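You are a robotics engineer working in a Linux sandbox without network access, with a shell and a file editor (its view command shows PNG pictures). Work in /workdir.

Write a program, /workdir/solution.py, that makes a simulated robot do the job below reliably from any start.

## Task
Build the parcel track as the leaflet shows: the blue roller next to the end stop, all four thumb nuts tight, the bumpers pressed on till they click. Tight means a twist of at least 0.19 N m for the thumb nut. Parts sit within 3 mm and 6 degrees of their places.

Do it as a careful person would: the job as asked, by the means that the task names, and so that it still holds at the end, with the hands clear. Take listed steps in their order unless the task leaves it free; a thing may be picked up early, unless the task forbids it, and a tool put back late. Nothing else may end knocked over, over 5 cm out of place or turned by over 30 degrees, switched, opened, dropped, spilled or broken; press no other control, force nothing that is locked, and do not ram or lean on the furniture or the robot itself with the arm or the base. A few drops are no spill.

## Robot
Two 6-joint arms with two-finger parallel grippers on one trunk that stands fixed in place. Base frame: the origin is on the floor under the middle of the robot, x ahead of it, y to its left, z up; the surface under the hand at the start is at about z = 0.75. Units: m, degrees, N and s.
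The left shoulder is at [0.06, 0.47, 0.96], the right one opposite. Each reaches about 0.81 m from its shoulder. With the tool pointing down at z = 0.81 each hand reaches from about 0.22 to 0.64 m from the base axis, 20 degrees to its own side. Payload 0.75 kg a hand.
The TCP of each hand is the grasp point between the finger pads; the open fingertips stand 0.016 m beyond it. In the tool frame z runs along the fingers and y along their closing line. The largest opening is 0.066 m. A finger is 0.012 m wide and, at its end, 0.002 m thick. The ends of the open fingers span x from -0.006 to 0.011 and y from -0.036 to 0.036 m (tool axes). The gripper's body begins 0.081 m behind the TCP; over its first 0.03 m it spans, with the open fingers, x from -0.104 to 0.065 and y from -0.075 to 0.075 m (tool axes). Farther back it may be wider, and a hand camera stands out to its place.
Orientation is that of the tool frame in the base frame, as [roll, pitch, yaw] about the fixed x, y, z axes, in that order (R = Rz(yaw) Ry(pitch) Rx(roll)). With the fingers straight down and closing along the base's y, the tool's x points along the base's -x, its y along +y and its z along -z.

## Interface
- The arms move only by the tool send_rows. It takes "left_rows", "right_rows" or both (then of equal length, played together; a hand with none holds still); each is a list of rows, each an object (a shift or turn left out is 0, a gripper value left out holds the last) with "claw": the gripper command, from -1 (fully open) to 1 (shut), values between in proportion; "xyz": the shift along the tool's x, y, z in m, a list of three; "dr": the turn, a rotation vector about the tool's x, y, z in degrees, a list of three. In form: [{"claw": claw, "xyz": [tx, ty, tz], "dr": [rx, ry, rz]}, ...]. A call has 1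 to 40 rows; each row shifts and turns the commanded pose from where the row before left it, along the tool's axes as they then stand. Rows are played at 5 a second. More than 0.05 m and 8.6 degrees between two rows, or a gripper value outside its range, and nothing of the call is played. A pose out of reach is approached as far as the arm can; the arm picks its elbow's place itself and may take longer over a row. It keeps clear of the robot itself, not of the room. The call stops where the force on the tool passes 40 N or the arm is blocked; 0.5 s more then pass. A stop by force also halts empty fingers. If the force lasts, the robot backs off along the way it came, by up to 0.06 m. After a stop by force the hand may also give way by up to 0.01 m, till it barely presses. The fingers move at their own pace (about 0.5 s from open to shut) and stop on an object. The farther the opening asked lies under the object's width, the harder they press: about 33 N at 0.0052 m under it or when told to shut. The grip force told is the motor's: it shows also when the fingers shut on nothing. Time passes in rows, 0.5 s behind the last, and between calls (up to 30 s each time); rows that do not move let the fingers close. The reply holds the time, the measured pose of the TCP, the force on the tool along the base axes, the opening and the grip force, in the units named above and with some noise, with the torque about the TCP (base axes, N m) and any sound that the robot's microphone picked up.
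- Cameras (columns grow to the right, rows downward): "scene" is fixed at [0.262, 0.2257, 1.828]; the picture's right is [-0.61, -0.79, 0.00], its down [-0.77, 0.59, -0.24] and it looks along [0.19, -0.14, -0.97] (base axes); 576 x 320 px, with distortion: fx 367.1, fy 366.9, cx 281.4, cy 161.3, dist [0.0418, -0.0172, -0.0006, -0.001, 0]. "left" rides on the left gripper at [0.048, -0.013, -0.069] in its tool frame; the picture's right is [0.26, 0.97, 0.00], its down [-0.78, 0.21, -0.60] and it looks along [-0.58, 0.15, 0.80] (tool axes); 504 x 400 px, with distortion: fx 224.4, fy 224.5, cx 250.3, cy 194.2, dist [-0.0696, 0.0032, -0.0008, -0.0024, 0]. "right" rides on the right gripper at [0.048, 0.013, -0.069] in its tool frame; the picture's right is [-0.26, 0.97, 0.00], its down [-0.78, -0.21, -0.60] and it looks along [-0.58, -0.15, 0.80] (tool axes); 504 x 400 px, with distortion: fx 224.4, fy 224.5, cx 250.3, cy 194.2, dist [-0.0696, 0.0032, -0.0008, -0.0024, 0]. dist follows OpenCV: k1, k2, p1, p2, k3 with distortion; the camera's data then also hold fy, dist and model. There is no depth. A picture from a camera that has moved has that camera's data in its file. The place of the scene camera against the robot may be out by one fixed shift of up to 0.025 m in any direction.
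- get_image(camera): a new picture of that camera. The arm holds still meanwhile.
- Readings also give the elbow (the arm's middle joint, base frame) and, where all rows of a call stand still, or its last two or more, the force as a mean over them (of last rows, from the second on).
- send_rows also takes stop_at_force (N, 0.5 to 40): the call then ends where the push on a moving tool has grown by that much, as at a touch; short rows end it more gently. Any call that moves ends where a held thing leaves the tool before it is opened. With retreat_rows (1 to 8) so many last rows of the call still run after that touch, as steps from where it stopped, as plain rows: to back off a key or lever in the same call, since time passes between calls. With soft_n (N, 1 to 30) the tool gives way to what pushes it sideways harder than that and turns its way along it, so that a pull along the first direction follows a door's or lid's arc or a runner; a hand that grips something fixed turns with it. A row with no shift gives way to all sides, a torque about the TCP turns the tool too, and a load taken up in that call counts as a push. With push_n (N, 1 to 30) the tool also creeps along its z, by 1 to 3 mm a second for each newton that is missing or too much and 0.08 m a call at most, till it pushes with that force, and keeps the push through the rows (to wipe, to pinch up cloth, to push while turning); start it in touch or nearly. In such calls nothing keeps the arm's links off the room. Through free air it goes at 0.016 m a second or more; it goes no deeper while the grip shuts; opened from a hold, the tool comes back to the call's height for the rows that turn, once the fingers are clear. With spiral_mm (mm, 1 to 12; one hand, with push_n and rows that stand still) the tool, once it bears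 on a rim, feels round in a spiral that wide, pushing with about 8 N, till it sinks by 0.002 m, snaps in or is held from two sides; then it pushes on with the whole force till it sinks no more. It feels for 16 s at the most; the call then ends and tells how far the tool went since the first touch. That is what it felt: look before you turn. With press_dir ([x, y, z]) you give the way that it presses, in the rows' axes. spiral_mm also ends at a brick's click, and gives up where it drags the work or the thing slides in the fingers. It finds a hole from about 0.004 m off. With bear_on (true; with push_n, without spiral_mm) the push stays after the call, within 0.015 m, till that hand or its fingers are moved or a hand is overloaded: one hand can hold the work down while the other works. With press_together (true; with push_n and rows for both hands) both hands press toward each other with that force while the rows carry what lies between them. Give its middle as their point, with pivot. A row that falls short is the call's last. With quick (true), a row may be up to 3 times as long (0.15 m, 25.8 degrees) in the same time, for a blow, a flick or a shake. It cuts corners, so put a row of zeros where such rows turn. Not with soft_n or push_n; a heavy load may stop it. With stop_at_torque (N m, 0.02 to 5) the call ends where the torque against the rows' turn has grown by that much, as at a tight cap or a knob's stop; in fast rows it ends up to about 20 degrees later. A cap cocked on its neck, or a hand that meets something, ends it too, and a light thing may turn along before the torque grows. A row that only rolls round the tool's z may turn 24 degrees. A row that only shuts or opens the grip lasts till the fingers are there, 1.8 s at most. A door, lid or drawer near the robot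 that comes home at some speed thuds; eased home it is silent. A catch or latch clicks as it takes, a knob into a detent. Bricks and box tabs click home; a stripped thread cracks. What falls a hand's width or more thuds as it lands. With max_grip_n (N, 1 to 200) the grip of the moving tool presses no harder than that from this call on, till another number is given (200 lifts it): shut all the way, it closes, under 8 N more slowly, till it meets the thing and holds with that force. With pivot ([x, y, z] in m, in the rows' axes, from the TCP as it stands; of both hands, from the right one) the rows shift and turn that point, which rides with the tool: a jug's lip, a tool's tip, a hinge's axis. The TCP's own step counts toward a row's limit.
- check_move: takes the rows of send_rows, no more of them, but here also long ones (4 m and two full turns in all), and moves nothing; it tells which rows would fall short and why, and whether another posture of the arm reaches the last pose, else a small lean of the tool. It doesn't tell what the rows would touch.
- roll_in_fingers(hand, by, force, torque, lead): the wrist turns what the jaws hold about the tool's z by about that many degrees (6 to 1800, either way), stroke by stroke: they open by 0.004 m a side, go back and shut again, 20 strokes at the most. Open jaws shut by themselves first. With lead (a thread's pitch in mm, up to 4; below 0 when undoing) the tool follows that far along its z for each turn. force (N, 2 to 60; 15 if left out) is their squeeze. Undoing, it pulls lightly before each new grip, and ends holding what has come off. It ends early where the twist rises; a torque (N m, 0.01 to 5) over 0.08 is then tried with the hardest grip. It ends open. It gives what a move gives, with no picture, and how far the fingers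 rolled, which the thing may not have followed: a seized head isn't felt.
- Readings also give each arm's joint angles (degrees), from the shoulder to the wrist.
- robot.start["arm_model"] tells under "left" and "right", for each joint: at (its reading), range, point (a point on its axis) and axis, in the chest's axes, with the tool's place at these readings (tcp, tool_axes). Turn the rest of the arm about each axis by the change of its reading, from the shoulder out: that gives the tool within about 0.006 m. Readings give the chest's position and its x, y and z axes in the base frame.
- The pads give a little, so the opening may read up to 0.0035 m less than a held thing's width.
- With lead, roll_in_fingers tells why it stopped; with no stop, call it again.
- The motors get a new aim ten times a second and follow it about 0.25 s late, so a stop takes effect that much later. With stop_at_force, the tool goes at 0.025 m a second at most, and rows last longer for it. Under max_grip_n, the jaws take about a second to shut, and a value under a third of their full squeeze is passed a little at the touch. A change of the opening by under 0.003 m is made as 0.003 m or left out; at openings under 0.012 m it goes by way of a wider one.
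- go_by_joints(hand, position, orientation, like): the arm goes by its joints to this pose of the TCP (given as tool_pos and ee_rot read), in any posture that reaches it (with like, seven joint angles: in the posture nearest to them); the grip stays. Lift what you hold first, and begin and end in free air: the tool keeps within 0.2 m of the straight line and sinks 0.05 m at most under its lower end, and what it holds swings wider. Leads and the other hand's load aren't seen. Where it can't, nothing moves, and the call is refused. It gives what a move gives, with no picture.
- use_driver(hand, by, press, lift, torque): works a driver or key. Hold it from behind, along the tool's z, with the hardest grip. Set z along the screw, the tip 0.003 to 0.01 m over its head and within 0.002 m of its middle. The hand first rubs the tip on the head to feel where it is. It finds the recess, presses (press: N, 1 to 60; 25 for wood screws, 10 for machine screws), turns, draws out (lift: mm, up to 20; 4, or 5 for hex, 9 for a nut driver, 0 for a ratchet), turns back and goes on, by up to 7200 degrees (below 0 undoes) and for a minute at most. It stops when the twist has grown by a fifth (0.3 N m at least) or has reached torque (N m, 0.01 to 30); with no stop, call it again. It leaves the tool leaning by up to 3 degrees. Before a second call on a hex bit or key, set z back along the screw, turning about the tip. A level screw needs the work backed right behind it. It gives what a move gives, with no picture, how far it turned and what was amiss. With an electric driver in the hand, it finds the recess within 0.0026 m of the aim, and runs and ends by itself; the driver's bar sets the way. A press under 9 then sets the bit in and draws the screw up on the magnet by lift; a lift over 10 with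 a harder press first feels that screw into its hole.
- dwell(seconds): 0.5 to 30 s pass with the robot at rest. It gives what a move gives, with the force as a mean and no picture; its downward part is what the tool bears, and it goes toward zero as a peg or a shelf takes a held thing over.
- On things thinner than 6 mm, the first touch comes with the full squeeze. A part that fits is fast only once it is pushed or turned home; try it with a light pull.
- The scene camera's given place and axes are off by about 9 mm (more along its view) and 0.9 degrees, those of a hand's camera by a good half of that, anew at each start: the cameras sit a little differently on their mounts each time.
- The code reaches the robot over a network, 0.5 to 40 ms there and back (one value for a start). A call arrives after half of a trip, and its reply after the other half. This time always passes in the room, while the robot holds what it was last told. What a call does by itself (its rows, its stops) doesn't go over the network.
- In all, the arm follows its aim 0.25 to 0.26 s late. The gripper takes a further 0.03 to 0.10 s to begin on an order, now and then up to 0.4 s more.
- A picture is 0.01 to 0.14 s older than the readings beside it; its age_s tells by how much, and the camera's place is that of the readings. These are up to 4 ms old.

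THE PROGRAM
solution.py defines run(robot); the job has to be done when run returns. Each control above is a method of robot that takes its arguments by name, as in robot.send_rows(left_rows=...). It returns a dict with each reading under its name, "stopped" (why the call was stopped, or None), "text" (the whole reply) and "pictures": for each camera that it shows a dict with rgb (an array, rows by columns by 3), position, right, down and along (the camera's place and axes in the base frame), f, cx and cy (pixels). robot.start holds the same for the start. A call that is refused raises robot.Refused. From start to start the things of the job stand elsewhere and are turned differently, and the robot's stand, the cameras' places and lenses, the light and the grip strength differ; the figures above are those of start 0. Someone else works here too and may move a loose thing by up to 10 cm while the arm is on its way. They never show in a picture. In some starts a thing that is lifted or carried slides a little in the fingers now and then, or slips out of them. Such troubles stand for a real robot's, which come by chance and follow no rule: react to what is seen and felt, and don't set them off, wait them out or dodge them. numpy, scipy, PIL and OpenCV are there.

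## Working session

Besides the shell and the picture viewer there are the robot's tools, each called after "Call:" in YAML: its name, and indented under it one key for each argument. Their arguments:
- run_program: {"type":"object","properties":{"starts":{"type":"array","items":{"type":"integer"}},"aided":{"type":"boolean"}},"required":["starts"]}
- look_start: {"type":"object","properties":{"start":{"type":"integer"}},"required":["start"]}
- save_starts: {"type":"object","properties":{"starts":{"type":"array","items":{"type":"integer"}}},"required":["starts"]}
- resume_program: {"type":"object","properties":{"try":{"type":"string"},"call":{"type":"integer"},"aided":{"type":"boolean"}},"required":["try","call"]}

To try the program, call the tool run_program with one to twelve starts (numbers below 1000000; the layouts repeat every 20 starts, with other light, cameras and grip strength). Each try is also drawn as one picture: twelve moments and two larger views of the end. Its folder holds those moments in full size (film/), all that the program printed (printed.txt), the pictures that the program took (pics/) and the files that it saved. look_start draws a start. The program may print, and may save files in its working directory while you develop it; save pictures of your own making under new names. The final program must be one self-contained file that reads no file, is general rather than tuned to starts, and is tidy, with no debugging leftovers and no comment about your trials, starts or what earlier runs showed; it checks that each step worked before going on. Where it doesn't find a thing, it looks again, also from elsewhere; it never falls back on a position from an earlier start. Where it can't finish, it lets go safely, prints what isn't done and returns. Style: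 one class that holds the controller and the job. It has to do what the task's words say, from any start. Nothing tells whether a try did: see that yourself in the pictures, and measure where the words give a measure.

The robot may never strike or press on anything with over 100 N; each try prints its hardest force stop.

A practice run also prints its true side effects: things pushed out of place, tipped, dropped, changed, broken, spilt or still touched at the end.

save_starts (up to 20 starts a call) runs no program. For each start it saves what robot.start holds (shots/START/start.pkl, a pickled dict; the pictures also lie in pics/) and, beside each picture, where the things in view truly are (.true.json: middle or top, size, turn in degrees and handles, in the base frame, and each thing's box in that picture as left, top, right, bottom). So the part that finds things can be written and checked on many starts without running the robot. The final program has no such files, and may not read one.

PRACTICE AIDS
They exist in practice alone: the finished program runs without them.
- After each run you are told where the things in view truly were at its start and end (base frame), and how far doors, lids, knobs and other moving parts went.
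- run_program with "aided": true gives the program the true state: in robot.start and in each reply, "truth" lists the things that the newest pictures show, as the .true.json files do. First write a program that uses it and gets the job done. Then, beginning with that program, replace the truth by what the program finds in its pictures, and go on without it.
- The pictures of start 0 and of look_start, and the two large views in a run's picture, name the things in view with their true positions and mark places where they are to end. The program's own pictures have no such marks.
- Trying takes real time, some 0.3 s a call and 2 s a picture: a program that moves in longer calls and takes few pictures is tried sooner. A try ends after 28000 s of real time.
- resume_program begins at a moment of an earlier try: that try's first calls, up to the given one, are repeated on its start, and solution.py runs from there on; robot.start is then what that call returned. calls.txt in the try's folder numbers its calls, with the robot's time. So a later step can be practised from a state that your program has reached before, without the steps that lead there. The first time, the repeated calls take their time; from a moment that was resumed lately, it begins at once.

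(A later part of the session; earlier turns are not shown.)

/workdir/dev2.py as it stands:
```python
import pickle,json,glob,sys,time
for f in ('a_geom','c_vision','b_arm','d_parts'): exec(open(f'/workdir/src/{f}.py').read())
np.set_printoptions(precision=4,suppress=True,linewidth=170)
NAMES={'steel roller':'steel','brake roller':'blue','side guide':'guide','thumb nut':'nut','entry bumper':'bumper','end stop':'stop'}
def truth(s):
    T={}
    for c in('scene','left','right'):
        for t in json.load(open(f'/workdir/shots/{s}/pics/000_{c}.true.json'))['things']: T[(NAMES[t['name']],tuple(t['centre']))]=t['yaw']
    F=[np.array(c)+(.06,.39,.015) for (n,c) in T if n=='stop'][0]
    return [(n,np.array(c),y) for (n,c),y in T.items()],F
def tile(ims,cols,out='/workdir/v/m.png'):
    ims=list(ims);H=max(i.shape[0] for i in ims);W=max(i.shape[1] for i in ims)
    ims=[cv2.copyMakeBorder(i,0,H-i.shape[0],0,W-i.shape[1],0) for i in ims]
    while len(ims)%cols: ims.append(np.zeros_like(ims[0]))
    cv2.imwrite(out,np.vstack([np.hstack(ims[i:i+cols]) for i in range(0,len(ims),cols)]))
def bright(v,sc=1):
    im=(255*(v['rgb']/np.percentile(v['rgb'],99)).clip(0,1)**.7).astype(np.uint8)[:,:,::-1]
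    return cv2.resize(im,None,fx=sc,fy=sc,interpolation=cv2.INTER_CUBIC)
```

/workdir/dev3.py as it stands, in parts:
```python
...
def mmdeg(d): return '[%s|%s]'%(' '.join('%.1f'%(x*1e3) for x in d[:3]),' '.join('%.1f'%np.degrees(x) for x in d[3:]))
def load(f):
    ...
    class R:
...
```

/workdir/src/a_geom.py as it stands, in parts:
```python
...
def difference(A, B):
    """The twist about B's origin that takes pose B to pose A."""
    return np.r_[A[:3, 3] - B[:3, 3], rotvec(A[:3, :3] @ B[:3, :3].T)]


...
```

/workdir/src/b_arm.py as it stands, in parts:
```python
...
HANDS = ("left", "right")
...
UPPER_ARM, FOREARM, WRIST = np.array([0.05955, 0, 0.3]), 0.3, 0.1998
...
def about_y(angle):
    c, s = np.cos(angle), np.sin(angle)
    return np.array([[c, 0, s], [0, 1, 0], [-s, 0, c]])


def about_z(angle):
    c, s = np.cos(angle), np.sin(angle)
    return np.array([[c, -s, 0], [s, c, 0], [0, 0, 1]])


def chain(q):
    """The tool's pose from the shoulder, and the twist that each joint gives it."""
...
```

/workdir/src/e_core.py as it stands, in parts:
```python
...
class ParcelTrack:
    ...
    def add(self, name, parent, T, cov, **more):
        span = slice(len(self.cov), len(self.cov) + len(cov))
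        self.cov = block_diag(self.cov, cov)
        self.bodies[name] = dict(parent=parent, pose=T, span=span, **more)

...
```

Call:
run_program:
  starts: [11]
  aided: true

```text
start 11: the program ran to its end; ended at 422 s after 138 calls; force stops 0; side effects: none; picture: runs/013_start11/film.png
truly, at the start (base frame, m): steel roller middle [0.599, 0.295, 0.771], turned 0.0 degrees; steel roller middle [0.395, 0.295, 0.771], turned 0.0 degrees; steel roller middle [0.65, 0.295, 0.771], turned 0.0 degrees; steel roller middle [0.446, 0.295, 0.771], turned 0.0 degrees; steel roller middle [0.701, 0.295, 0.771], turned 0.0 degrees; steel roller middle [0.548, 0.295, 0.771], turned 0.0 degrees; brake roller middle [0.497, 0.295, 0.771], turned 0.0 degrees; end stop middle [0.55, -0.43, 0.789], turned -90.0 degrees; side guide middle [0.472, -0.05, 0.765], turned -90.0 degrees; side guide middle [0.388, -0.034, 0.765], turned -98.0 degrees; entry bumper middle [0.665, -0.3, 0.769], turned -90.0 degrees; thumb nut middle [0.58, -0.3, 0.767], turned -90.0 degrees; thumb nut middle [0.58, -0.362, 0.767], turned -90.0 degrees; entry bumper middle [0.665, -0.362, 0.769], turned -90.0 degrees; thumb nut middle [0.505, -0.3, 0.767], turned -90.0 degrees; thumb nut middle [0.401, -0.332, 0.767], turned -12.0 degrees
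truly, at the end (base frame, m): steel roller middle [0.599, 0.295, 0.771], turned 0.0 degrees; steel roller middle [0.395, 0.295, 0.771], turned 0.0 degrees; steel roller middle [0.65, 0.295, 0.771], turned 0.0 degrees; steel roller middle [0.446, 0.295, 0.771], turned 0.0 degrees; steel roller middle [0.701, 0.295, 0.771], turned 0.0 degrees; steel roller middle [0.548, 0.295, 0.771], turned 0.0 degrees; brake roller middle [0.497, 0.295, 0.771], turned 0.0 degrees; end stop middle [0.55, -0.43, 0.789], turned -90.0 degrees; side guide middle [0.472, -0.05, 0.765], turned -90.0 degrees; side guide middle [0.388, -0.034, 0.765], turned -98.0 degrees; entry bumper middle [0.665, -0.3, 0.769], turned -90.0 degrees; thumb nut middle [0.58, -0.3, 0.767], turned -90.0 degrees; thumb nut middle [0.58, -0.362, 0.767], turned -90.0 degrees; entry bumper middle [0.665, -0.362, 0.769], turned -90.0 degrees; thumb nut middle [0.505, -0.3, 0.767], turned -90.0 degrees; thumb nut middle [0.401, -0.332, 0.767], turned -12.0 degrees
```

```bash
cd /workdir; d=$(ls -d runs/* | tail -1); grep -v TEXT $d/log.txt | cut -c1-150; grep TEXT $d/log.txt | head -3
```

```text
19 28 1row mean [-0.09  0.25  0.48 -0.23 -0.15  0.12 -0.06 -0.89 -0.31 -0.11 -0.01 -0.05] 
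       sd [0.11 0.19 0.28 0.15 0.24 0.14 0.13 0.46 0.81 0.05 0.43 0.02] 1.3s
36 59 4rows mean [-0.11  0.27  0.37 -0.1   0.09 -0.1  -0.12 -0.72 -0.01 -0.03  0.18 -0.  ] 
       sd [0.05 0.13 0.22 0.16 0.15 0.12 0.13 0.55 1.02 0.05 0.56 0.03] 1.9s
53 112 12rows mean [-0.25  0.22  0.57  0.09  0.26 -0.69 -0.09 -0.6   0.07 -0.03  0.25 -0.01] 
       sd [0.14 0.19 0.35 0.24 0.15 0.34 0.15 0.59 1.08 0.03 0.53 0.03] 3.5s
70 233 36rows mean [ 0.23 -0.66  2.93 -0.11  0.36 -0.92 -0.12 -0.63 -0.33 -0.07  0.01 -0.02] 
       sd [0.2  0.53 0.94 0.12 0.22 0.44 0.11 0.5  0.96 0.05 0.48 0.03] 8.3s
87 354 36tiny mean [-1.26  1.44 -3.26  2.72  3.64 -3.22  0.    0.12  1.01  0.02  0.7  -0.01] 
       sd [0.49 0.41 1.57 0.94 1.51 1.17 0.16 0.53 1.14 0.03 0.65 0.03] 8.3s
104 376 1small mean [-0.18  0.17  0.66 -0.05 -0.02 -0.06 -0.05 -0.84 -0.4  -0.06 -0.02 -0.01] 
       sd [0.06 0.09 0.08 0.21 0.1  0.15 0.12 0.26 0.49 0.03 0.25 0.03] 1.3s
121 400 1row stopf mean [-0.18  0.4   0.26 -0.13 -0.13 -0.05 -0.1  -0.92 -0.45 -0.1  -0.1  -0.03] 
       sd [0.09 0.17 0.15 0.15 0.15 0.13 0.1  0.33 0.64 0.05 0.35 0.03] 1.4s
138 422 1row quick mean [-0.11  0.31  0.32 -0.14 -0.09  0.01 -0.14 -0.9  -0.44 -0.12 -0.09 -0.04] 
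       sd [0.07 0.16 0.21 0.16 0.26 0.11 0.07 0.37 0.58 0.04 0.3  0.02] 1.3s
138 422 left offset [0. 0. 0. 0. 0. 0. 0. 0. 0. 0. 0. 0.] base [0.0 0.0 0.0|0.0 0.0 0.0] mount [0.0 0.0 0.0|0.0 0.0 0.0]
138 422 right offset [0. 0. 0. 0. 0. 0. 0. 0. 0. 0. 0. 0.] base [0.0 0.0 0.0|0.0 0.0 0.0] mount [0.0 0.0 0.0|0.0 0.0 0.0]
```

```bash
cd /workdir && cat > t30.py <<'E'
from dev3 import *
S=pickle.load(open('runs/013_start11/sends.pkl','rb'))
lag=np.radians([-.12,.27,.4,-.13,-.1,-.05])
for d in S:
    if 20<d['call']<105 and not 37<d['call']<54:
        a=d['aims'][-1];e=difference(chain(d['q']-lag)[0],chain(a)[0]);R=chain(a)[0][:3,:3]
        print(d['call'],len(d['aims']),mmdeg(e),'tool',mmdeg(np.r_[R.T@e[:3],R.T@e[3:]]))
E
python3 t30.py; sed -n '60p;75p' runs/013_start11/calls.txt | cut -c1-600
```

```text
22 8 [0.3 -0.4 1.2|0.1 -0.2 -0.2] tool [-1.1 0.2 -0.8|-0.1 -0.2 0.2]
23 7 [-0.8 -1.0 -2.4|0.1 0.4 -0.0] tool [1.1 -1.9 1.5|0.2 0.4 0.0]
24 7 [-0.3 -0.1 -1.5|0.1 0.4 0.1] tool [0.9 -0.6 1.0|0.1 0.4 -0.0]
25 7 [0.5 0.2 -0.1|-0.1 0.2 0.0] tool [-0.2 0.4 0.3|0.1 0.1 -0.1]
26 7 [0.6 0.5 -1.6|0.2 0.1 0.1] tool [0.7 0.2 1.6|-0.1 0.2 0.0]
27 7 [0.5 -0.1 0.9|0.0 -0.1 -0.1] tool [-0.8 0.4 -0.5|-0.0 -0.1 0.1]
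28 7 [-1.1 0.7 -2.7|0.0 0.6 0.1] tool [2.4 -0.7 1.6|0.3 0.6 -0.1]
29 7 [0.3 -0.7 1.6|-0.1 -0.1 -0.0] tool [-1.3 0.0 -1.1|0.0 -0.1 -0.0]
30 7 [0.7 0.0 1.2|0.0 -0.0 0.1] tool [-1.0 0.7 -0.7|-0.1 0.0 -0.1]
31 7 [1.0 0.4 2.2|-0.2 -0.3 0.0] tool [-1.4 1.5 -1.4|-0.0 -0.3 -0.1]
32 7 [-0.8 0.8 -1.1|0.1 0.3 0.2] tool [1.5 -0.1 0.5|0.1 0.3 -0.1]
33 7 [-1.9 0.4 -0.8|0.1 0.5 -0.0] tool [1.9 -1.0 -0.2|0.3 0.4 0.0]
34 7 [-1.9 0.6 -1.2|-0.1 0.3 0.0] tool [2.2 -0.9 0.2|0.2 0.2 -0.1]
35 7 [-1.1 -0.3 1.1|0.1 0.0 -0.0] tool [0.2 -0.6 -1.5|-0.0 0.1 0.1]
36 7 [-1.6 -0.9 -0.6|-0.2 0.4 0.0] tool [0.8 -1.8 -0.1|0.4 0.2 -0.1]
56 8 [0.6 1.1 0.7|0.2 -0.0 -0.2] tool [-0.1 1.4 -0.4|-0.0 0.0 0.3]
57 39 [-1.0 0.3 -2.4|0.1 0.5 0.2] tool [2.0 -1.0 1.3|0.2 0.5 -0.1]
58 39 [-2.1 0.7 -2.7|0.0 0.6 0.3] tool [3.1 -1.3 0.9|0.1 0.6 -0.3]
59 39 [-3.4 0.1 -4.9|-0.2 1.1 0.1] tool [4.6 -3.0 2.1|0.8 0.8 -0.3]
60 39 [-4.9 0.9 -6.8|-0.1 1.1 0.2] tool [7.0 -3.7 2.8|0.7 0.9 -0.3]
61 39 [-6.3 0.6 -7.5|-0.4 1.7 0.4] tool [8.0 -4.8 2.8|1.1 1.3 -0.6]
62 39 [-7.2 0.6 -7.3|-0.5 1.6 0.6] tool [8.5 -5.4 2.3|1.0 1.2 -0.8]
63 39 [-9.5 2.2 -10.2|-0.4 2.0 0.7] tool [12.2 -6.1 3.7|1.2 1.5 -0.9]
64 39 [-10.1 1.2 -9.5|-0.6 2.2 1.0] tool [11.6 -7.0 3.0|1.3 1.7 -1.2]
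65 39 [-11.7 2.8 -10.7|-0.4 2.1 1.1] tool [14.1 -7.0 3.5|1.1 1.8 -1.2]
66 39 [-12.5 2.7 -8.0|-0.5 2.1 1.4] tool [13.4 -6.7 1.0|1.1 1.7 -1.6]
67 39 [-14.2 3.5 -7.9|-0.7 2.2 1.3] tool [15.0 -7.1 0.3|1.3 1.7 -1.5]
68 39 [-15.8 2.5 -8.3|-0.8 2.5 1.7] tool [15.7 -8.9 0.4|1.5 2.0 -1.9]
69 39 [-18.1 4.7 -9.7|-0.8 2.7 1.8] tool [19.1 -8.9 0.8|1.6 2.2 -2.0]
70 39 [-19.8 4.8 -10.9|-0.8 2.8 1.8] tool [20.7 -10.1 1.6|1.7 2.2 -2.0]
73 8 [0.1 -0.9 0.8|0.4 -0.3 -0.1] tool [-1.0 -0.4 -0.5|-0.4 -0.1 0.3]
74 39 [-0.8 0.3 -3.6|0.1 0.7 0.2] tool [2.6 -1.2 2.4|0.3 0.6 -0.2]
75 39 [-0.1 0.4 -2.0|0.3 0.7 0.1] tool [1.3 -0.3 1.5|0.2 0.8 0.0]
76 39 [-0.1 0.5 -1.2|0.6 0.9 0.6] tool [1.0 0.1 0.8|-0.2 1.2 -0.2]
77 39 [0.5 -0.4 0.1|0.5 0.7 0.6] tool [-0.6 -0.1 0.3|-0.2 1.0 -0.2]
78 39 [0.6 -1.1 1.4|0.5 1.1 0.5] tool [-1.7 -0.2 -0.7|0.0 1.3 -0.2]
79 39 [1.2 -2.2 3.2|0.8 1.2 0.6] tool [-3.7 -0.3 -1.7|-0.1 1.5 -0.1]
80 39 [0.7 -2.4 4.2|1.0 1.4 0.6] tool [-4.0 -0.4 -2.7|-0.2 1.8 -0.0]
81 39 [1.3 -3.6 4.5|0.8 1.3 1.1] tool [-5.3 -1.0 -2.5|-0.3 1.8 -0.5]
82 39 [1.7 -4.5 5.3|1.1 1.6 1.1] tool [-6.4 -1.3 -2.9|-0.3 2.2 -0.4]
83 39 [1.7 -5.4 7.1|1.0 1.7 1.0] tool [-7.8 -1.5 -4.3|-0.2 2.2 -0.4]
84 39 [2.1 -5.4 9.4|1.2 1.6 1.0] tool [-9.3 -0.6 -6.0|-0.4 2.2 -0.2]
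85 39 [2.3 -6.5 10.5|1.3 2.2 1.5] tool [-10.6 -1.2 -6.7|-0.3 2.8 -0.7]
86 39 [2.9 -7.4 11.2|1.3 2.1 1.5] tool [-11.8 -1.4 -6.8|-0.4 2.7 -0.7]
87 39 [3.0 -8.0 13.1|1.5 2.1 1.5] tool [-13.2 -1.3 -8.3|-0.5 2.9 -0.5]
90 8 [-0.4 -0.3 2.0|-0.0 -0.2 -0.1] tool [-1.1 0.1 -1.8|-0.1 -0.2 0.1]
91 4 [-1.6 -0.1 -2.1|-0.0 0.2 -0.1] tool [2.0 -1.5 0.7|0.2 0.1 0.1]
92 4 [-2.2 -0.5 -3.4|-0.1 0.7 -0.2] tool [2.9 -2.5 1.4|0.5 0.5 0.0]
93 4 [-1.9 -0.2 -2.1|-0.0 0.5 -0.3] tool [2.2 -1.8 0.5|0.4 0.3 0.2]
94 4 [-1.7 0.6 -1.8|0.1 0.4 0.0] tool [2.4 -0.9 0.4|0.1 0.4 0.0]
95 4 [-1.5 -0.0 -1.0|0.1 0.3 0.0] tool [1.4 -1.1 -0.1|0.1 0.3 -0.0]
96 4 [-1.4 -0.6 -0.5|0.0 0.3 -0.0] tool [0.8 -1.3 -0.4|0.2 0.2 0.0]
97 4 [-1.3 -1.3 0.3|-0.1 0.1 -0.0] tool [-0.1 -1.6 -0.9|0.1 0.1 -0.0]
98 4 [-1.3 -0.2 -0.0|0.0 0.1 -0.1] tool [0.7 -0.9 -0.7|0.1 0.1 0.1]
99 4 [-1.1 -0.7 0.2|-0.0 0.1 -0.2] tool [0.2 -1.1 -0.7|0.1 0.0 0.1]
100 4 [-0.8 -0.4 -0.3|-0.0 0.1 -0.2] tool [0.4 -0.9 -0.2|0.2 0.0 0.1]
101 4 [-0.6 -1.0 -1.9|-0.1 0.3 -0.2] tool [0.8 -1.7 1.3|0.4 0.1 0.1]
102 4 [-1.0 -0.4 -2.4|0.1 0.4 -0.0] tool [1.7 -1.5 1.4|0.2 0.4 0.1]
103 4 [-1.1 -0.1 -2.6|0.4 0.3 -0.0] tool [2.0 -1.4 1.5|-0.0 0.4 0.2]
104 4 [-0.8 -0.8 -1.7|0.3 0.2 -0.0] tool [0.9 -1.5 1.0|-0.1 0.3 0.2]
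60 149.5 s send_rows
75 253.6 s send_rows
```

```bash
cd /workdir && cat > t31.py <<'E'
from dev3 import *
for t in('1row','4rows','1small','1row_quick'):
    R=np.load('runs/013_start11/R_%s.npy'%t)[1:]
    print(t,'corr',[round(np.corrcoef(R[:,j],R[:,6+j])[0,1],2) for j in range(6)])
    if t in('1row','1small'):
        for r in R: print('  ',' '.join('%5.2f'%x for x in r[:6]),'|',' '.join('%5.2f'%x for x in r[6:]))
E
python3 t31.py
```

```text
1row corr [np.float64(-0.1), np.float64(0.76), np.float64(-0.24), np.float64(-0.27), np.float64(0.77), np.float64(-0.05)]
    0.00  0.35  0.68 -0.10  0.10  0.11 | -0.27 -0.49  0.37 -0.03  0.32  0.02
   -0.01  0.29  0.35 -0.15  0.02  0.19 |  0.10 -0.90 -0.53 -0.11 -0.09 -0.05
    0.00  0.32  0.24 -0.30 -0.11  0.22 |  0.11 -1.23 -0.93 -0.09 -0.38 -0.06
    0.02  0.29  0.44 -0.11 -0.00  0.01 | -0.23 -0.60  0.08 -0.07  0.18 -0.01
   -0.20  0.13  0.33 -0.10 -0.10 -0.09 | -0.19 -1.15 -0.80 -0.17 -0.32 -0.05
   -0.15  0.19  0.54 -0.28 -0.22  0.02 | -0.06 -1.01 -0.44 -0.13 -0.12 -0.08
   -0.14  0.21  0.46 -0.40 -0.29  0.10 | -0.06 -1.29 -0.97 -0.13 -0.30 -0.04
   -0.18  0.08  0.73  0.00 -0.41 -0.00 | -0.17 -1.19 -0.96 -0.22 -0.34 -0.07
   -0.19 -0.02  0.84 -0.07 -0.39  0.06 |  0.08 -1.32 -0.92 -0.09 -0.36 -0.07
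   -0.14 -0.00  0.94 -0.23 -0.58  0.22 |  0.18 -1.26 -0.95 -0.07 -0.24 -0.06
   -0.08  0.43  0.58 -0.29  0.24  0.21 | -0.18  0.18  1.57 -0.04  1.01 -0.02
   -0.08  0.48  0.25 -0.26  0.04  0.14 | -0.07 -0.42  0.62 -0.10  0.51 -0.07
    0.19  0.61 -0.05 -0.51  0.13  0.43 | -0.08 -0.50  0.27 -0.09  0.28 -0.06
4rows corr [np.float64(-0.24), np.float64(0.35), np.float64(0.3), np.float64(-0.02), np.float64(0.78), np.float64(0.42)]
1small corr [np.float64(-0.56), np.float64(0.33), np.float64(0.23), np.float64(-0.13), np.float64(0.81), np.float64(0.3)]
   -0.11  0.23  0.85 -0.30  0.20  0.14 | -0.34  0.68  2.26 -0.06  1.37 -0.08
   -0.06  0.17  0.76 -0.38  0.17  0.33 | -0.19 -0.59  0.04 -0.03  0.34  0.02
   -0.10  0.16  0.74  0.07  0.08 -0.12 |  0.07 -0.69 -0.07 -0.05  0.25 -0.02
   -0.16  0.13  0.69  0.02  0.03 -0.17 | -0.05 -1.09 -0.48 -0.09  0.12 -0.02
   -0.19  0.13  0.62 -0.06  0.07 -0.14 | -0.05 -0.74 -0.07 -0.02  0.09 -0.02
   -0.24  0.06  0.61 -0.11  0.03 -0.18 | -0.03 -0.69  0.05 -0.04  0.15 -0.05
   -0.13  0.05  0.69 -0.16 -0.05  0.06 | -0.12 -1.35 -1.09 -0.02 -0.24  0.04
   -0.15  0.08  0.62 -0.24 -0.03  0.09 | -0.22 -0.67 -0.04 -0.10  0.09 -0.01
   -0.11  0.17  0.58 -0.31 -0.05  0.22 | -0.29 -0.99 -0.30 -0.07  0.13  0.03
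   -0.15  0.36  0.51 -0.36  0.06  0.14 | -0.04 -0.39  0.36 -0.05  0.28 -0.05
   -0.20  0.30  0.65  0.06 -0.00 -0.13 |  0.08 -1.03 -1.11 -0.10 -0.36 -0.00
   -0.25  0.25  0.79  0.32 -0.17 -0.19 |  0.15 -0.66 -0.57 -0.04 -0.28 -0.03
   -0.30  0.20  0.75  0.26 -0.24 -0.24 | -0.04 -1.00 -1.10 -0.07 -0.48 -0.03
1row_quick corr [np.float64(-0.16), np.float64(0.8), np.float64(-0.45), np.float64(-0.46), np.float64(0.82), np.float64(-0.16)]
```

```bash
cd /workdir && cat > t32.py <<'E'
from dev3 import *
def feats(q):
    T,J=chain(q);upper=about_z(0)@about_y(q[1]);e=(upper@UPPER_ARM)[0];w=e+FOREARM*np.sin(q[1]+q[2]);t=np.hypot(*T[:2,3])
    return e,w,t,J[2]
for run in sys.argv[1:]:
    M=pickle.load(open(run+'/moves.pkl','rb'))
    for h in HANDS:
        rows=[m for m in M if m[0]==h and m[7]]
        if len(rows)<15: continue
        print(run,h,len(rows))
        for j in range(6):
            out=[]
            for sg in(1,-1):
                R=[(m[4][j]-m[3][j],chain(m[4])[1][2,j]) for m in rows if m[5][j]==sg and sg*(m[4][j]-m[1][j])>np.radians(.25)]
                if len(R)<4: out.append('-');continue
                y=np.degrees([r[0] for r in R]);x=np.array([r[1] for r in R]);k=np.abs(y-np.median(y))<1.5;y=y[k];x=x[k]
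                c=np.polyfit(x,y,1) if x.std()>.02 else (0,y.mean())
                out.append('n%3d mean %5.2f sd %.2f | Jz %5.2f slope %5.2f res %.2f'%(len(y),y.mean(),y.std(),x.mean(),c[0],(y-np.polyval(c,x)).std()))
            print('  ',j,'  ||  '.join(out))
E
python3 t32.py runs/008_start11 runs/008_start7 runs/007_start7 2>&1 | cut -c1-150
```

```text
runs/008_start11 left 58
   0 n 11 mean -0.11 sd 0.15 | Jz  0.00 slope  0.00 res 0.15  ||  n  9 mean -0.01 sd 0.12 | Jz  0.00 slope  0.00 res 0.12
   1 n 22 mean  0.42 sd 0.25 | Jz -0.57 slope -0.56 res 0.24  ||  n 16 mean  1.94 sd 0.60 | Jz -0.54 slope -2.92 res 0.35
   2 n 20 mean  0.28 sd 0.50 | Jz -0.33 slope -0.59 res 0.50  ||  n 22 mean  0.89 sd 0.61 | Jz -0.33 slope -0.75 res 0.61
   3 n 18 mean  0.03 sd 0.19 | Jz -0.02 slope -2.60 res 0.16  ||  n 19 mean  0.17 sd 0.21 | Jz -0.04 slope  0.40 res 0.21
   4 n 21 mean -0.31 sd 0.30 | Jz -0.05 slope -0.37 res 0.30  ||  n 21 mean -0.04 sd 0.40 | Jz -0.04 slope -2.81 res 0.36
   5 n 19 mean -0.09 sd 0.32 | Jz  0.00 slope  0.00 res 0.32  ||  n 13 mean  0.03 sd 0.25 | Jz  0.00 slope  0.00 res 0.25
runs/008_start11 right 70
   0 n 11 mean -0.09 sd 0.13 | Jz  0.00 slope  0.00 res 0.13  ||  n 11 mean  0.12 sd 0.11 | Jz  0.00 slope  0.00 res 0.11
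   1 n 16 mean  0.48 sd 0.28 | Jz -0.56 slope -1.87 res 0.27  ||  n 11 mean  2.20 sd 0.25 | Jz -0.59 slope -3.40 res 0.22
   2 n 21 mean  0.16 sd 0.47 | Jz -0.33 slope -2.88 res 0.47  ||  n 22 mean  0.65 sd 0.51 | Jz -0.33 slope -6.25 res 0.49
   3 n 14 mean -0.06 sd 0.23 | Jz -0.02 slope -5.46 res 0.12  ||  n 17 mean  0.14 sd 0.26 | Jz -0.03 slope -5.82 res 0.22
   4 n 17 mean  0.04 sd 0.32 | Jz -0.03 slope -2.19 res 0.30  ||  n 26 mean  0.28 sd 0.38 | Jz  0.00 slope -1.61 res 0.36
   5 n 15 mean -0.23 sd 0.20 | Jz -0.00 slope  0.00 res 0.20  ||  n 12 mean -0.09 sd 0.29 | Jz -0.00 slope  0.00 res 0.29
runs/008_start7 left 48
   0 n  8 mean -0.11 sd 0.22 | Jz  0.00 slope  0.00 res 0.22  ||  n 11 mean  0.18 sd 0.11 | Jz  0.00 slope  0.00 res 0.11
   1 n 14 mean  0.34 sd 0.32 | Jz -0.42 slope -0.94 res 0.28  ||  n 10 mean  1.90 sd 0.61 | Jz -0.47 slope -3.48 res 0.30
   2 n 16 mean  0.05 sd 0.44 | Jz -0.24 slope -2.26 res 0.40  ||  n 10 mean  0.41 sd 0.30 | Jz -0.25 slope  0.61 res 0.30
   3 n 12 mean -0.15 sd 0.25 | Jz  0.00 slope -1.95 res 0.23  ||  n 16 mean  0.07 sd 0.26 | Jz -0.02 slope -6.08 res 0.22
   4 n 13 mean -0.04 sd 0.44 | Jz -0.00 slope  3.00 res 0.43  ||  n 14 mean  0.11 sd 0.38 | Jz  0.01 slope  7.59 res 0.30
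   5 n 15 mean  0.09 sd 0.34 | Jz -0.00 slope  0.00 res 0.34  ||  n 10 mean  0.14 sd 0.28 | Jz -0.00 slope  0.00 res 0.28
runs/008_start7 right 16
   0 n  7 mean -0.05 sd 0.08 | Jz  0.00 slope  0.00 res 0.08  ||  n  6 mean  0.30 sd 0.20 | Jz  0.00 slope  0.00 res 0.20
   1 n  8 mean  0.23 sd 0.08 | Jz -0.47 slope -2.00 res 0.06  ||  n  5 mean  1.22 sd 0.52 | Jz -0.35 slope -4.78 res 0.03
   2 n  8 mean  0.16 sd 0.15 | Jz -0.28 slope  0.00 res 0.15  ||  n  7 mean  0.92 sd 0.15 | Jz -0.29 slope -5.71 res 0.10
   3 n  8 mean -0.24 sd 0.26 | Jz  0.02 slope -3.49 res 0.19  ||  n  6 mean -0.11 sd 0.45 | Jz -0.02 slope -0.84 res 0.45
   4 n  7 mean -0.23 sd 0.22 | Jz -0.01 slope  0.00 res 0.22  ||  n  7 mean  0.07 sd 0.12 | Jz  0.01 slope -1.00 res 0.11
   5 n  6 mean  0.12 sd 0.48 | Jz  0.00 slope  0.00 res 0.48  ||  n  8 mean  0.26 sd 0.23 | Jz  0.00 slope  0.00 res 0.23
runs/007_start7 left 15
   0 n  5 mean -0.17 sd 0.08 | Jz  0.00 slope  0.00 res 0.08  ||  n  6 mean  0.05 sd 0.11 | Jz  0.00 slope  0.00 res 0.11
   1 n  8 mean  0.26 sd 0.27 | Jz -0.44 slope -1.56 res 0.13  ||  n  5 mean  1.43 sd 0.47 | Jz -0.40 slope -3.37 res 0.09
   2 n  8 mean  0.15 sd 0.25 | Jz -0.25 slope -0.72 res 0.25  ||  n  5 mean  0.85 sd 0.48 | Jz -0.29 slope -0.96 res 0.48
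   3 n  5 mean -0.48 sd 0.59 | Jz  0.04 slope -5.74 res 0.55  ||  n  7 mean  0.26 sd 0.16 | Jz -0.02 slope -1.01 res 0.16
   4 n  6 mean -0.08 sd 0.19 | Jz -0.02 slope  0.00 res 0.19  ||  n  7 mean  0.10 sd 0.21 | Jz  0.01 slope  0.00 res 0.21
   5 n  5 mean -0.36 sd 0.34 | Jz -0.00 slope  0.00 res 0.34  ||  n  6 mean  0.41 sd 0.53 | Jz  0.00 slope  0.00 res 0.53
```

```bash
cd /workdir && grep -E "v0(3[2-5])" runs/008_start11/log.txt | cut -c1-140; grep -E "v0.. . steel" runs/008_start11/log.txt | cut -c1-140 | head -24; python3 - <<'E'
import json,glob
d=json.load(open(glob.glob('/workdir/shots/11/*/*scene*.true.json')[0] if glob.glob('/workdir/shots/11/*/*scene*.true.json') else glob.glob('/workdir/shots/11/*scene*.true.json')[0]))
d=d if isinstance(d,list) else d.get('things',d)
seen=set()
for t in d:
    if t['name'] not in seen: seen.add(t['name']);print(t)
E
```

```text
129 251   v032 l frame ok 0.49 86 [-0.1 0.0 -0.1|-0.0 0.0 0.0] far 0.3   0.2s
129 251   v032 l steel 5 ok 0.67 127 [-0.0 0.0 0.0|-0.0 0.0 0.0] far 0.2  [2.2 0.3 0.3] 0.3s
134 259   v033 l frame ok 0.63 188 [0.2 -0.0 0.0|0.0 0.0 0.0] far 0.7   0.1s
134 259   v033 l steel 5 ok 0.70 119 [1.0 0.3 -0.3|0.0 -0.4 -0.1] far 1.3  [ 4.9  0.5 -0.2] 0.3s
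137 270   v034 r frame ok 0.80 38 [0.1 -0.2 0.1|-0.1 -0.1 0.0] far 0.3   0.1s
137 270   v034 r stop 1 ok 0.58 74 [-2.0 1.5 -1.4|0.2 0.4 0.3] far 1.4  [ 3.7 -1.2 -0. ] 0.4s
149 286   v035 r frame ok 0.80 160 [0.7 -0.6 0.8|-0.0 -0.0 -0.2] far 0.9   0.3s
149 286   v035 r stop 1 ok 0.87 66 [0.0 -0.3 -0.4|0.2 -0.5 0.3] far 0.8  [ 3.5  0.4 -2. ] 0.3s
38 87   v017 l steel 6 ok 0.70 94 [2.1 -3.1 0.4|-0.0 0.0 0.4] far 0.7  [2.2 0.5 0.1] 0.4s
47 105   v018 l steel 6 ok 0.66 109 [-0.2 -0.1 0.2|-0.0 -0.5 -0.4] far 0.8  [3.4 0.3 0.1] 0.5s
52 110   v019 l steel 6 ok 0.67 112 [-0.1 -0.1 0.1|-0.0 -0.1 -0.0] far 0.9  [3.1 0.9 0.5] 0.4s
56 114   v020 l steel 6 ok 0.65 114 [-0.0 -0.0 0.1|0.0 -0.1 -0.0] far 0.7  [2.4 0.6 0.4] 0.4s
61 122   v021 l steel 6 ok 0.66 90 [0.9 0.5 -0.5|0.0 -0.4 -0.1] far 1.5  [ 4.1  0.6 -0.4] 0.4s
63 131   v022 l steel 2 ok 0.66 103 [1.1 -0.7 -0.3|-0.1 -0.0 0.4] far 0.5  [ 2.6  0.5 -0. ] 0.4s
75 150   v023 l steel 2 ok 0.59 102 [0.2 0.8 -0.3|0.4 -0.0 0.3] far 1.0  [ 4.   1.5 -0.6] 0.3s
78 160   v024 r steel 2 ok 0.58 114 [-1.6 -1.6 1.2|-0.1 0.2 0.2] far 2.5  [4.3 0.5 0.4] 0.4s
92 190   v025 r steel 2 ok 0.55 93 [-1.2 0.3 -0.9|0.0 0.7 0.6] far 1.6  [3.2 0.4 0.8] 0.3s
97 195   v026 r steel 2 ok 0.59 104 [-0.1 0.1 0.1|-0.0 -0.1 -0.1] far 1.3  [3.3 0.4 0.6] 0.3s
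102 202   v027 r steel 2 ok 0.66 108 [0.9 0.5 -0.1|-0.0 -0.3 -0.1] far 0.9  [ 3.   0.6 -0.1] 0.5s
105 217   v028 l steel 5 ok 0.47 92 [2.3 -1.1 -0.1|-0.1 -0.0 0.0] far 0.5  [ 3.7  0.1 -0. ] 0.5s
117 237   v029 l steel 5 ok 0.80 134 [-2.0 0.4 1.1|-0.0 -0.1 -0.1] far 1.9  [ 3.   0.5 -0. ] 0.5s
122 244   v030 l steel 5 ok 0.76 128 [0.2 0.1 0.2|0.0 -0.8 0.3] far 0.1 SHIFTED [3.1 0.1 0.3] 0.4s
127 249   v031 l steel 5 ok 0.76 132 [0.0 -0.0 -0.1|0.0 -0.1 -0.0] far 0.5  [ 2.5 -0.3  0.1] 0.3s
129 251   v032 l steel 5 ok 0.67 127 [-0.0 0.0 0.0|-0.0 0.0 0.0] far 0.2  [2.2 0.3 0.3] 0.3s
134 259   v033 l steel 5 ok 0.70 119 [1.0 0.3 -0.3|0.0 -0.4 -0.1] far 1.3  [ 4.9  0.5 -0.2] 0.3s
{'name': 'steel roller', 'centre': [0.599, 0.295, 0.771], 'size': [0.026, 0.026, 0.166], 'yaw': 0.0, 'tilt': 90, 'foot_top_z': [0.758, 0.783], 'box': [175, 81, 224, 104]}
{'name': 'brake roller', 'centre': [0.497, 0.295, 0.771], 'size': [0.026, 0.026, 0.166], 'yaw': 0.0, 'tilt': 90, 'foot_top_z': [0.758, 0.783], 'box': [161, 110, 211, 133]}
{'name': 'end stop', 'centre': [0.55, -0.43, 0.789], 'size': [0.006, 0.166, 0.062], 'yaw': -90.0, 'tilt': 0, 'foot_top_z': [0.758, 0.82], 'box': [402, 165, 429, 220]}
{'name': 'side guide', 'centre': [0.472, -0.05, 0.765], 'size': [0.31, 0.015, 0.014], 'yaw': -90.0, 'tilt': 0, 'foot_top_z': [0.758, 0.772], 'box': [238, 149, 334, 190]}
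{'name': 'entry bumper', 'centre': [0.665, -0.3, 0.769], 'size': [0.028, 0.027, 0.022], 'yaw': -90.0, 'tilt': 0, 'foot_top_z': [0.758, 0.78], 'box': [379, 139, 389, 148]}
{'name': 'thumb nut', 'centre': [0.58, -0.3, 0.767], 'size': [0.026, 0.026, 0.018], 'yaw': -90.0, 'tilt': 0, 'foot_top_z': [0.758, 0.776], 'box': [370, 164, 380, 173]}
```

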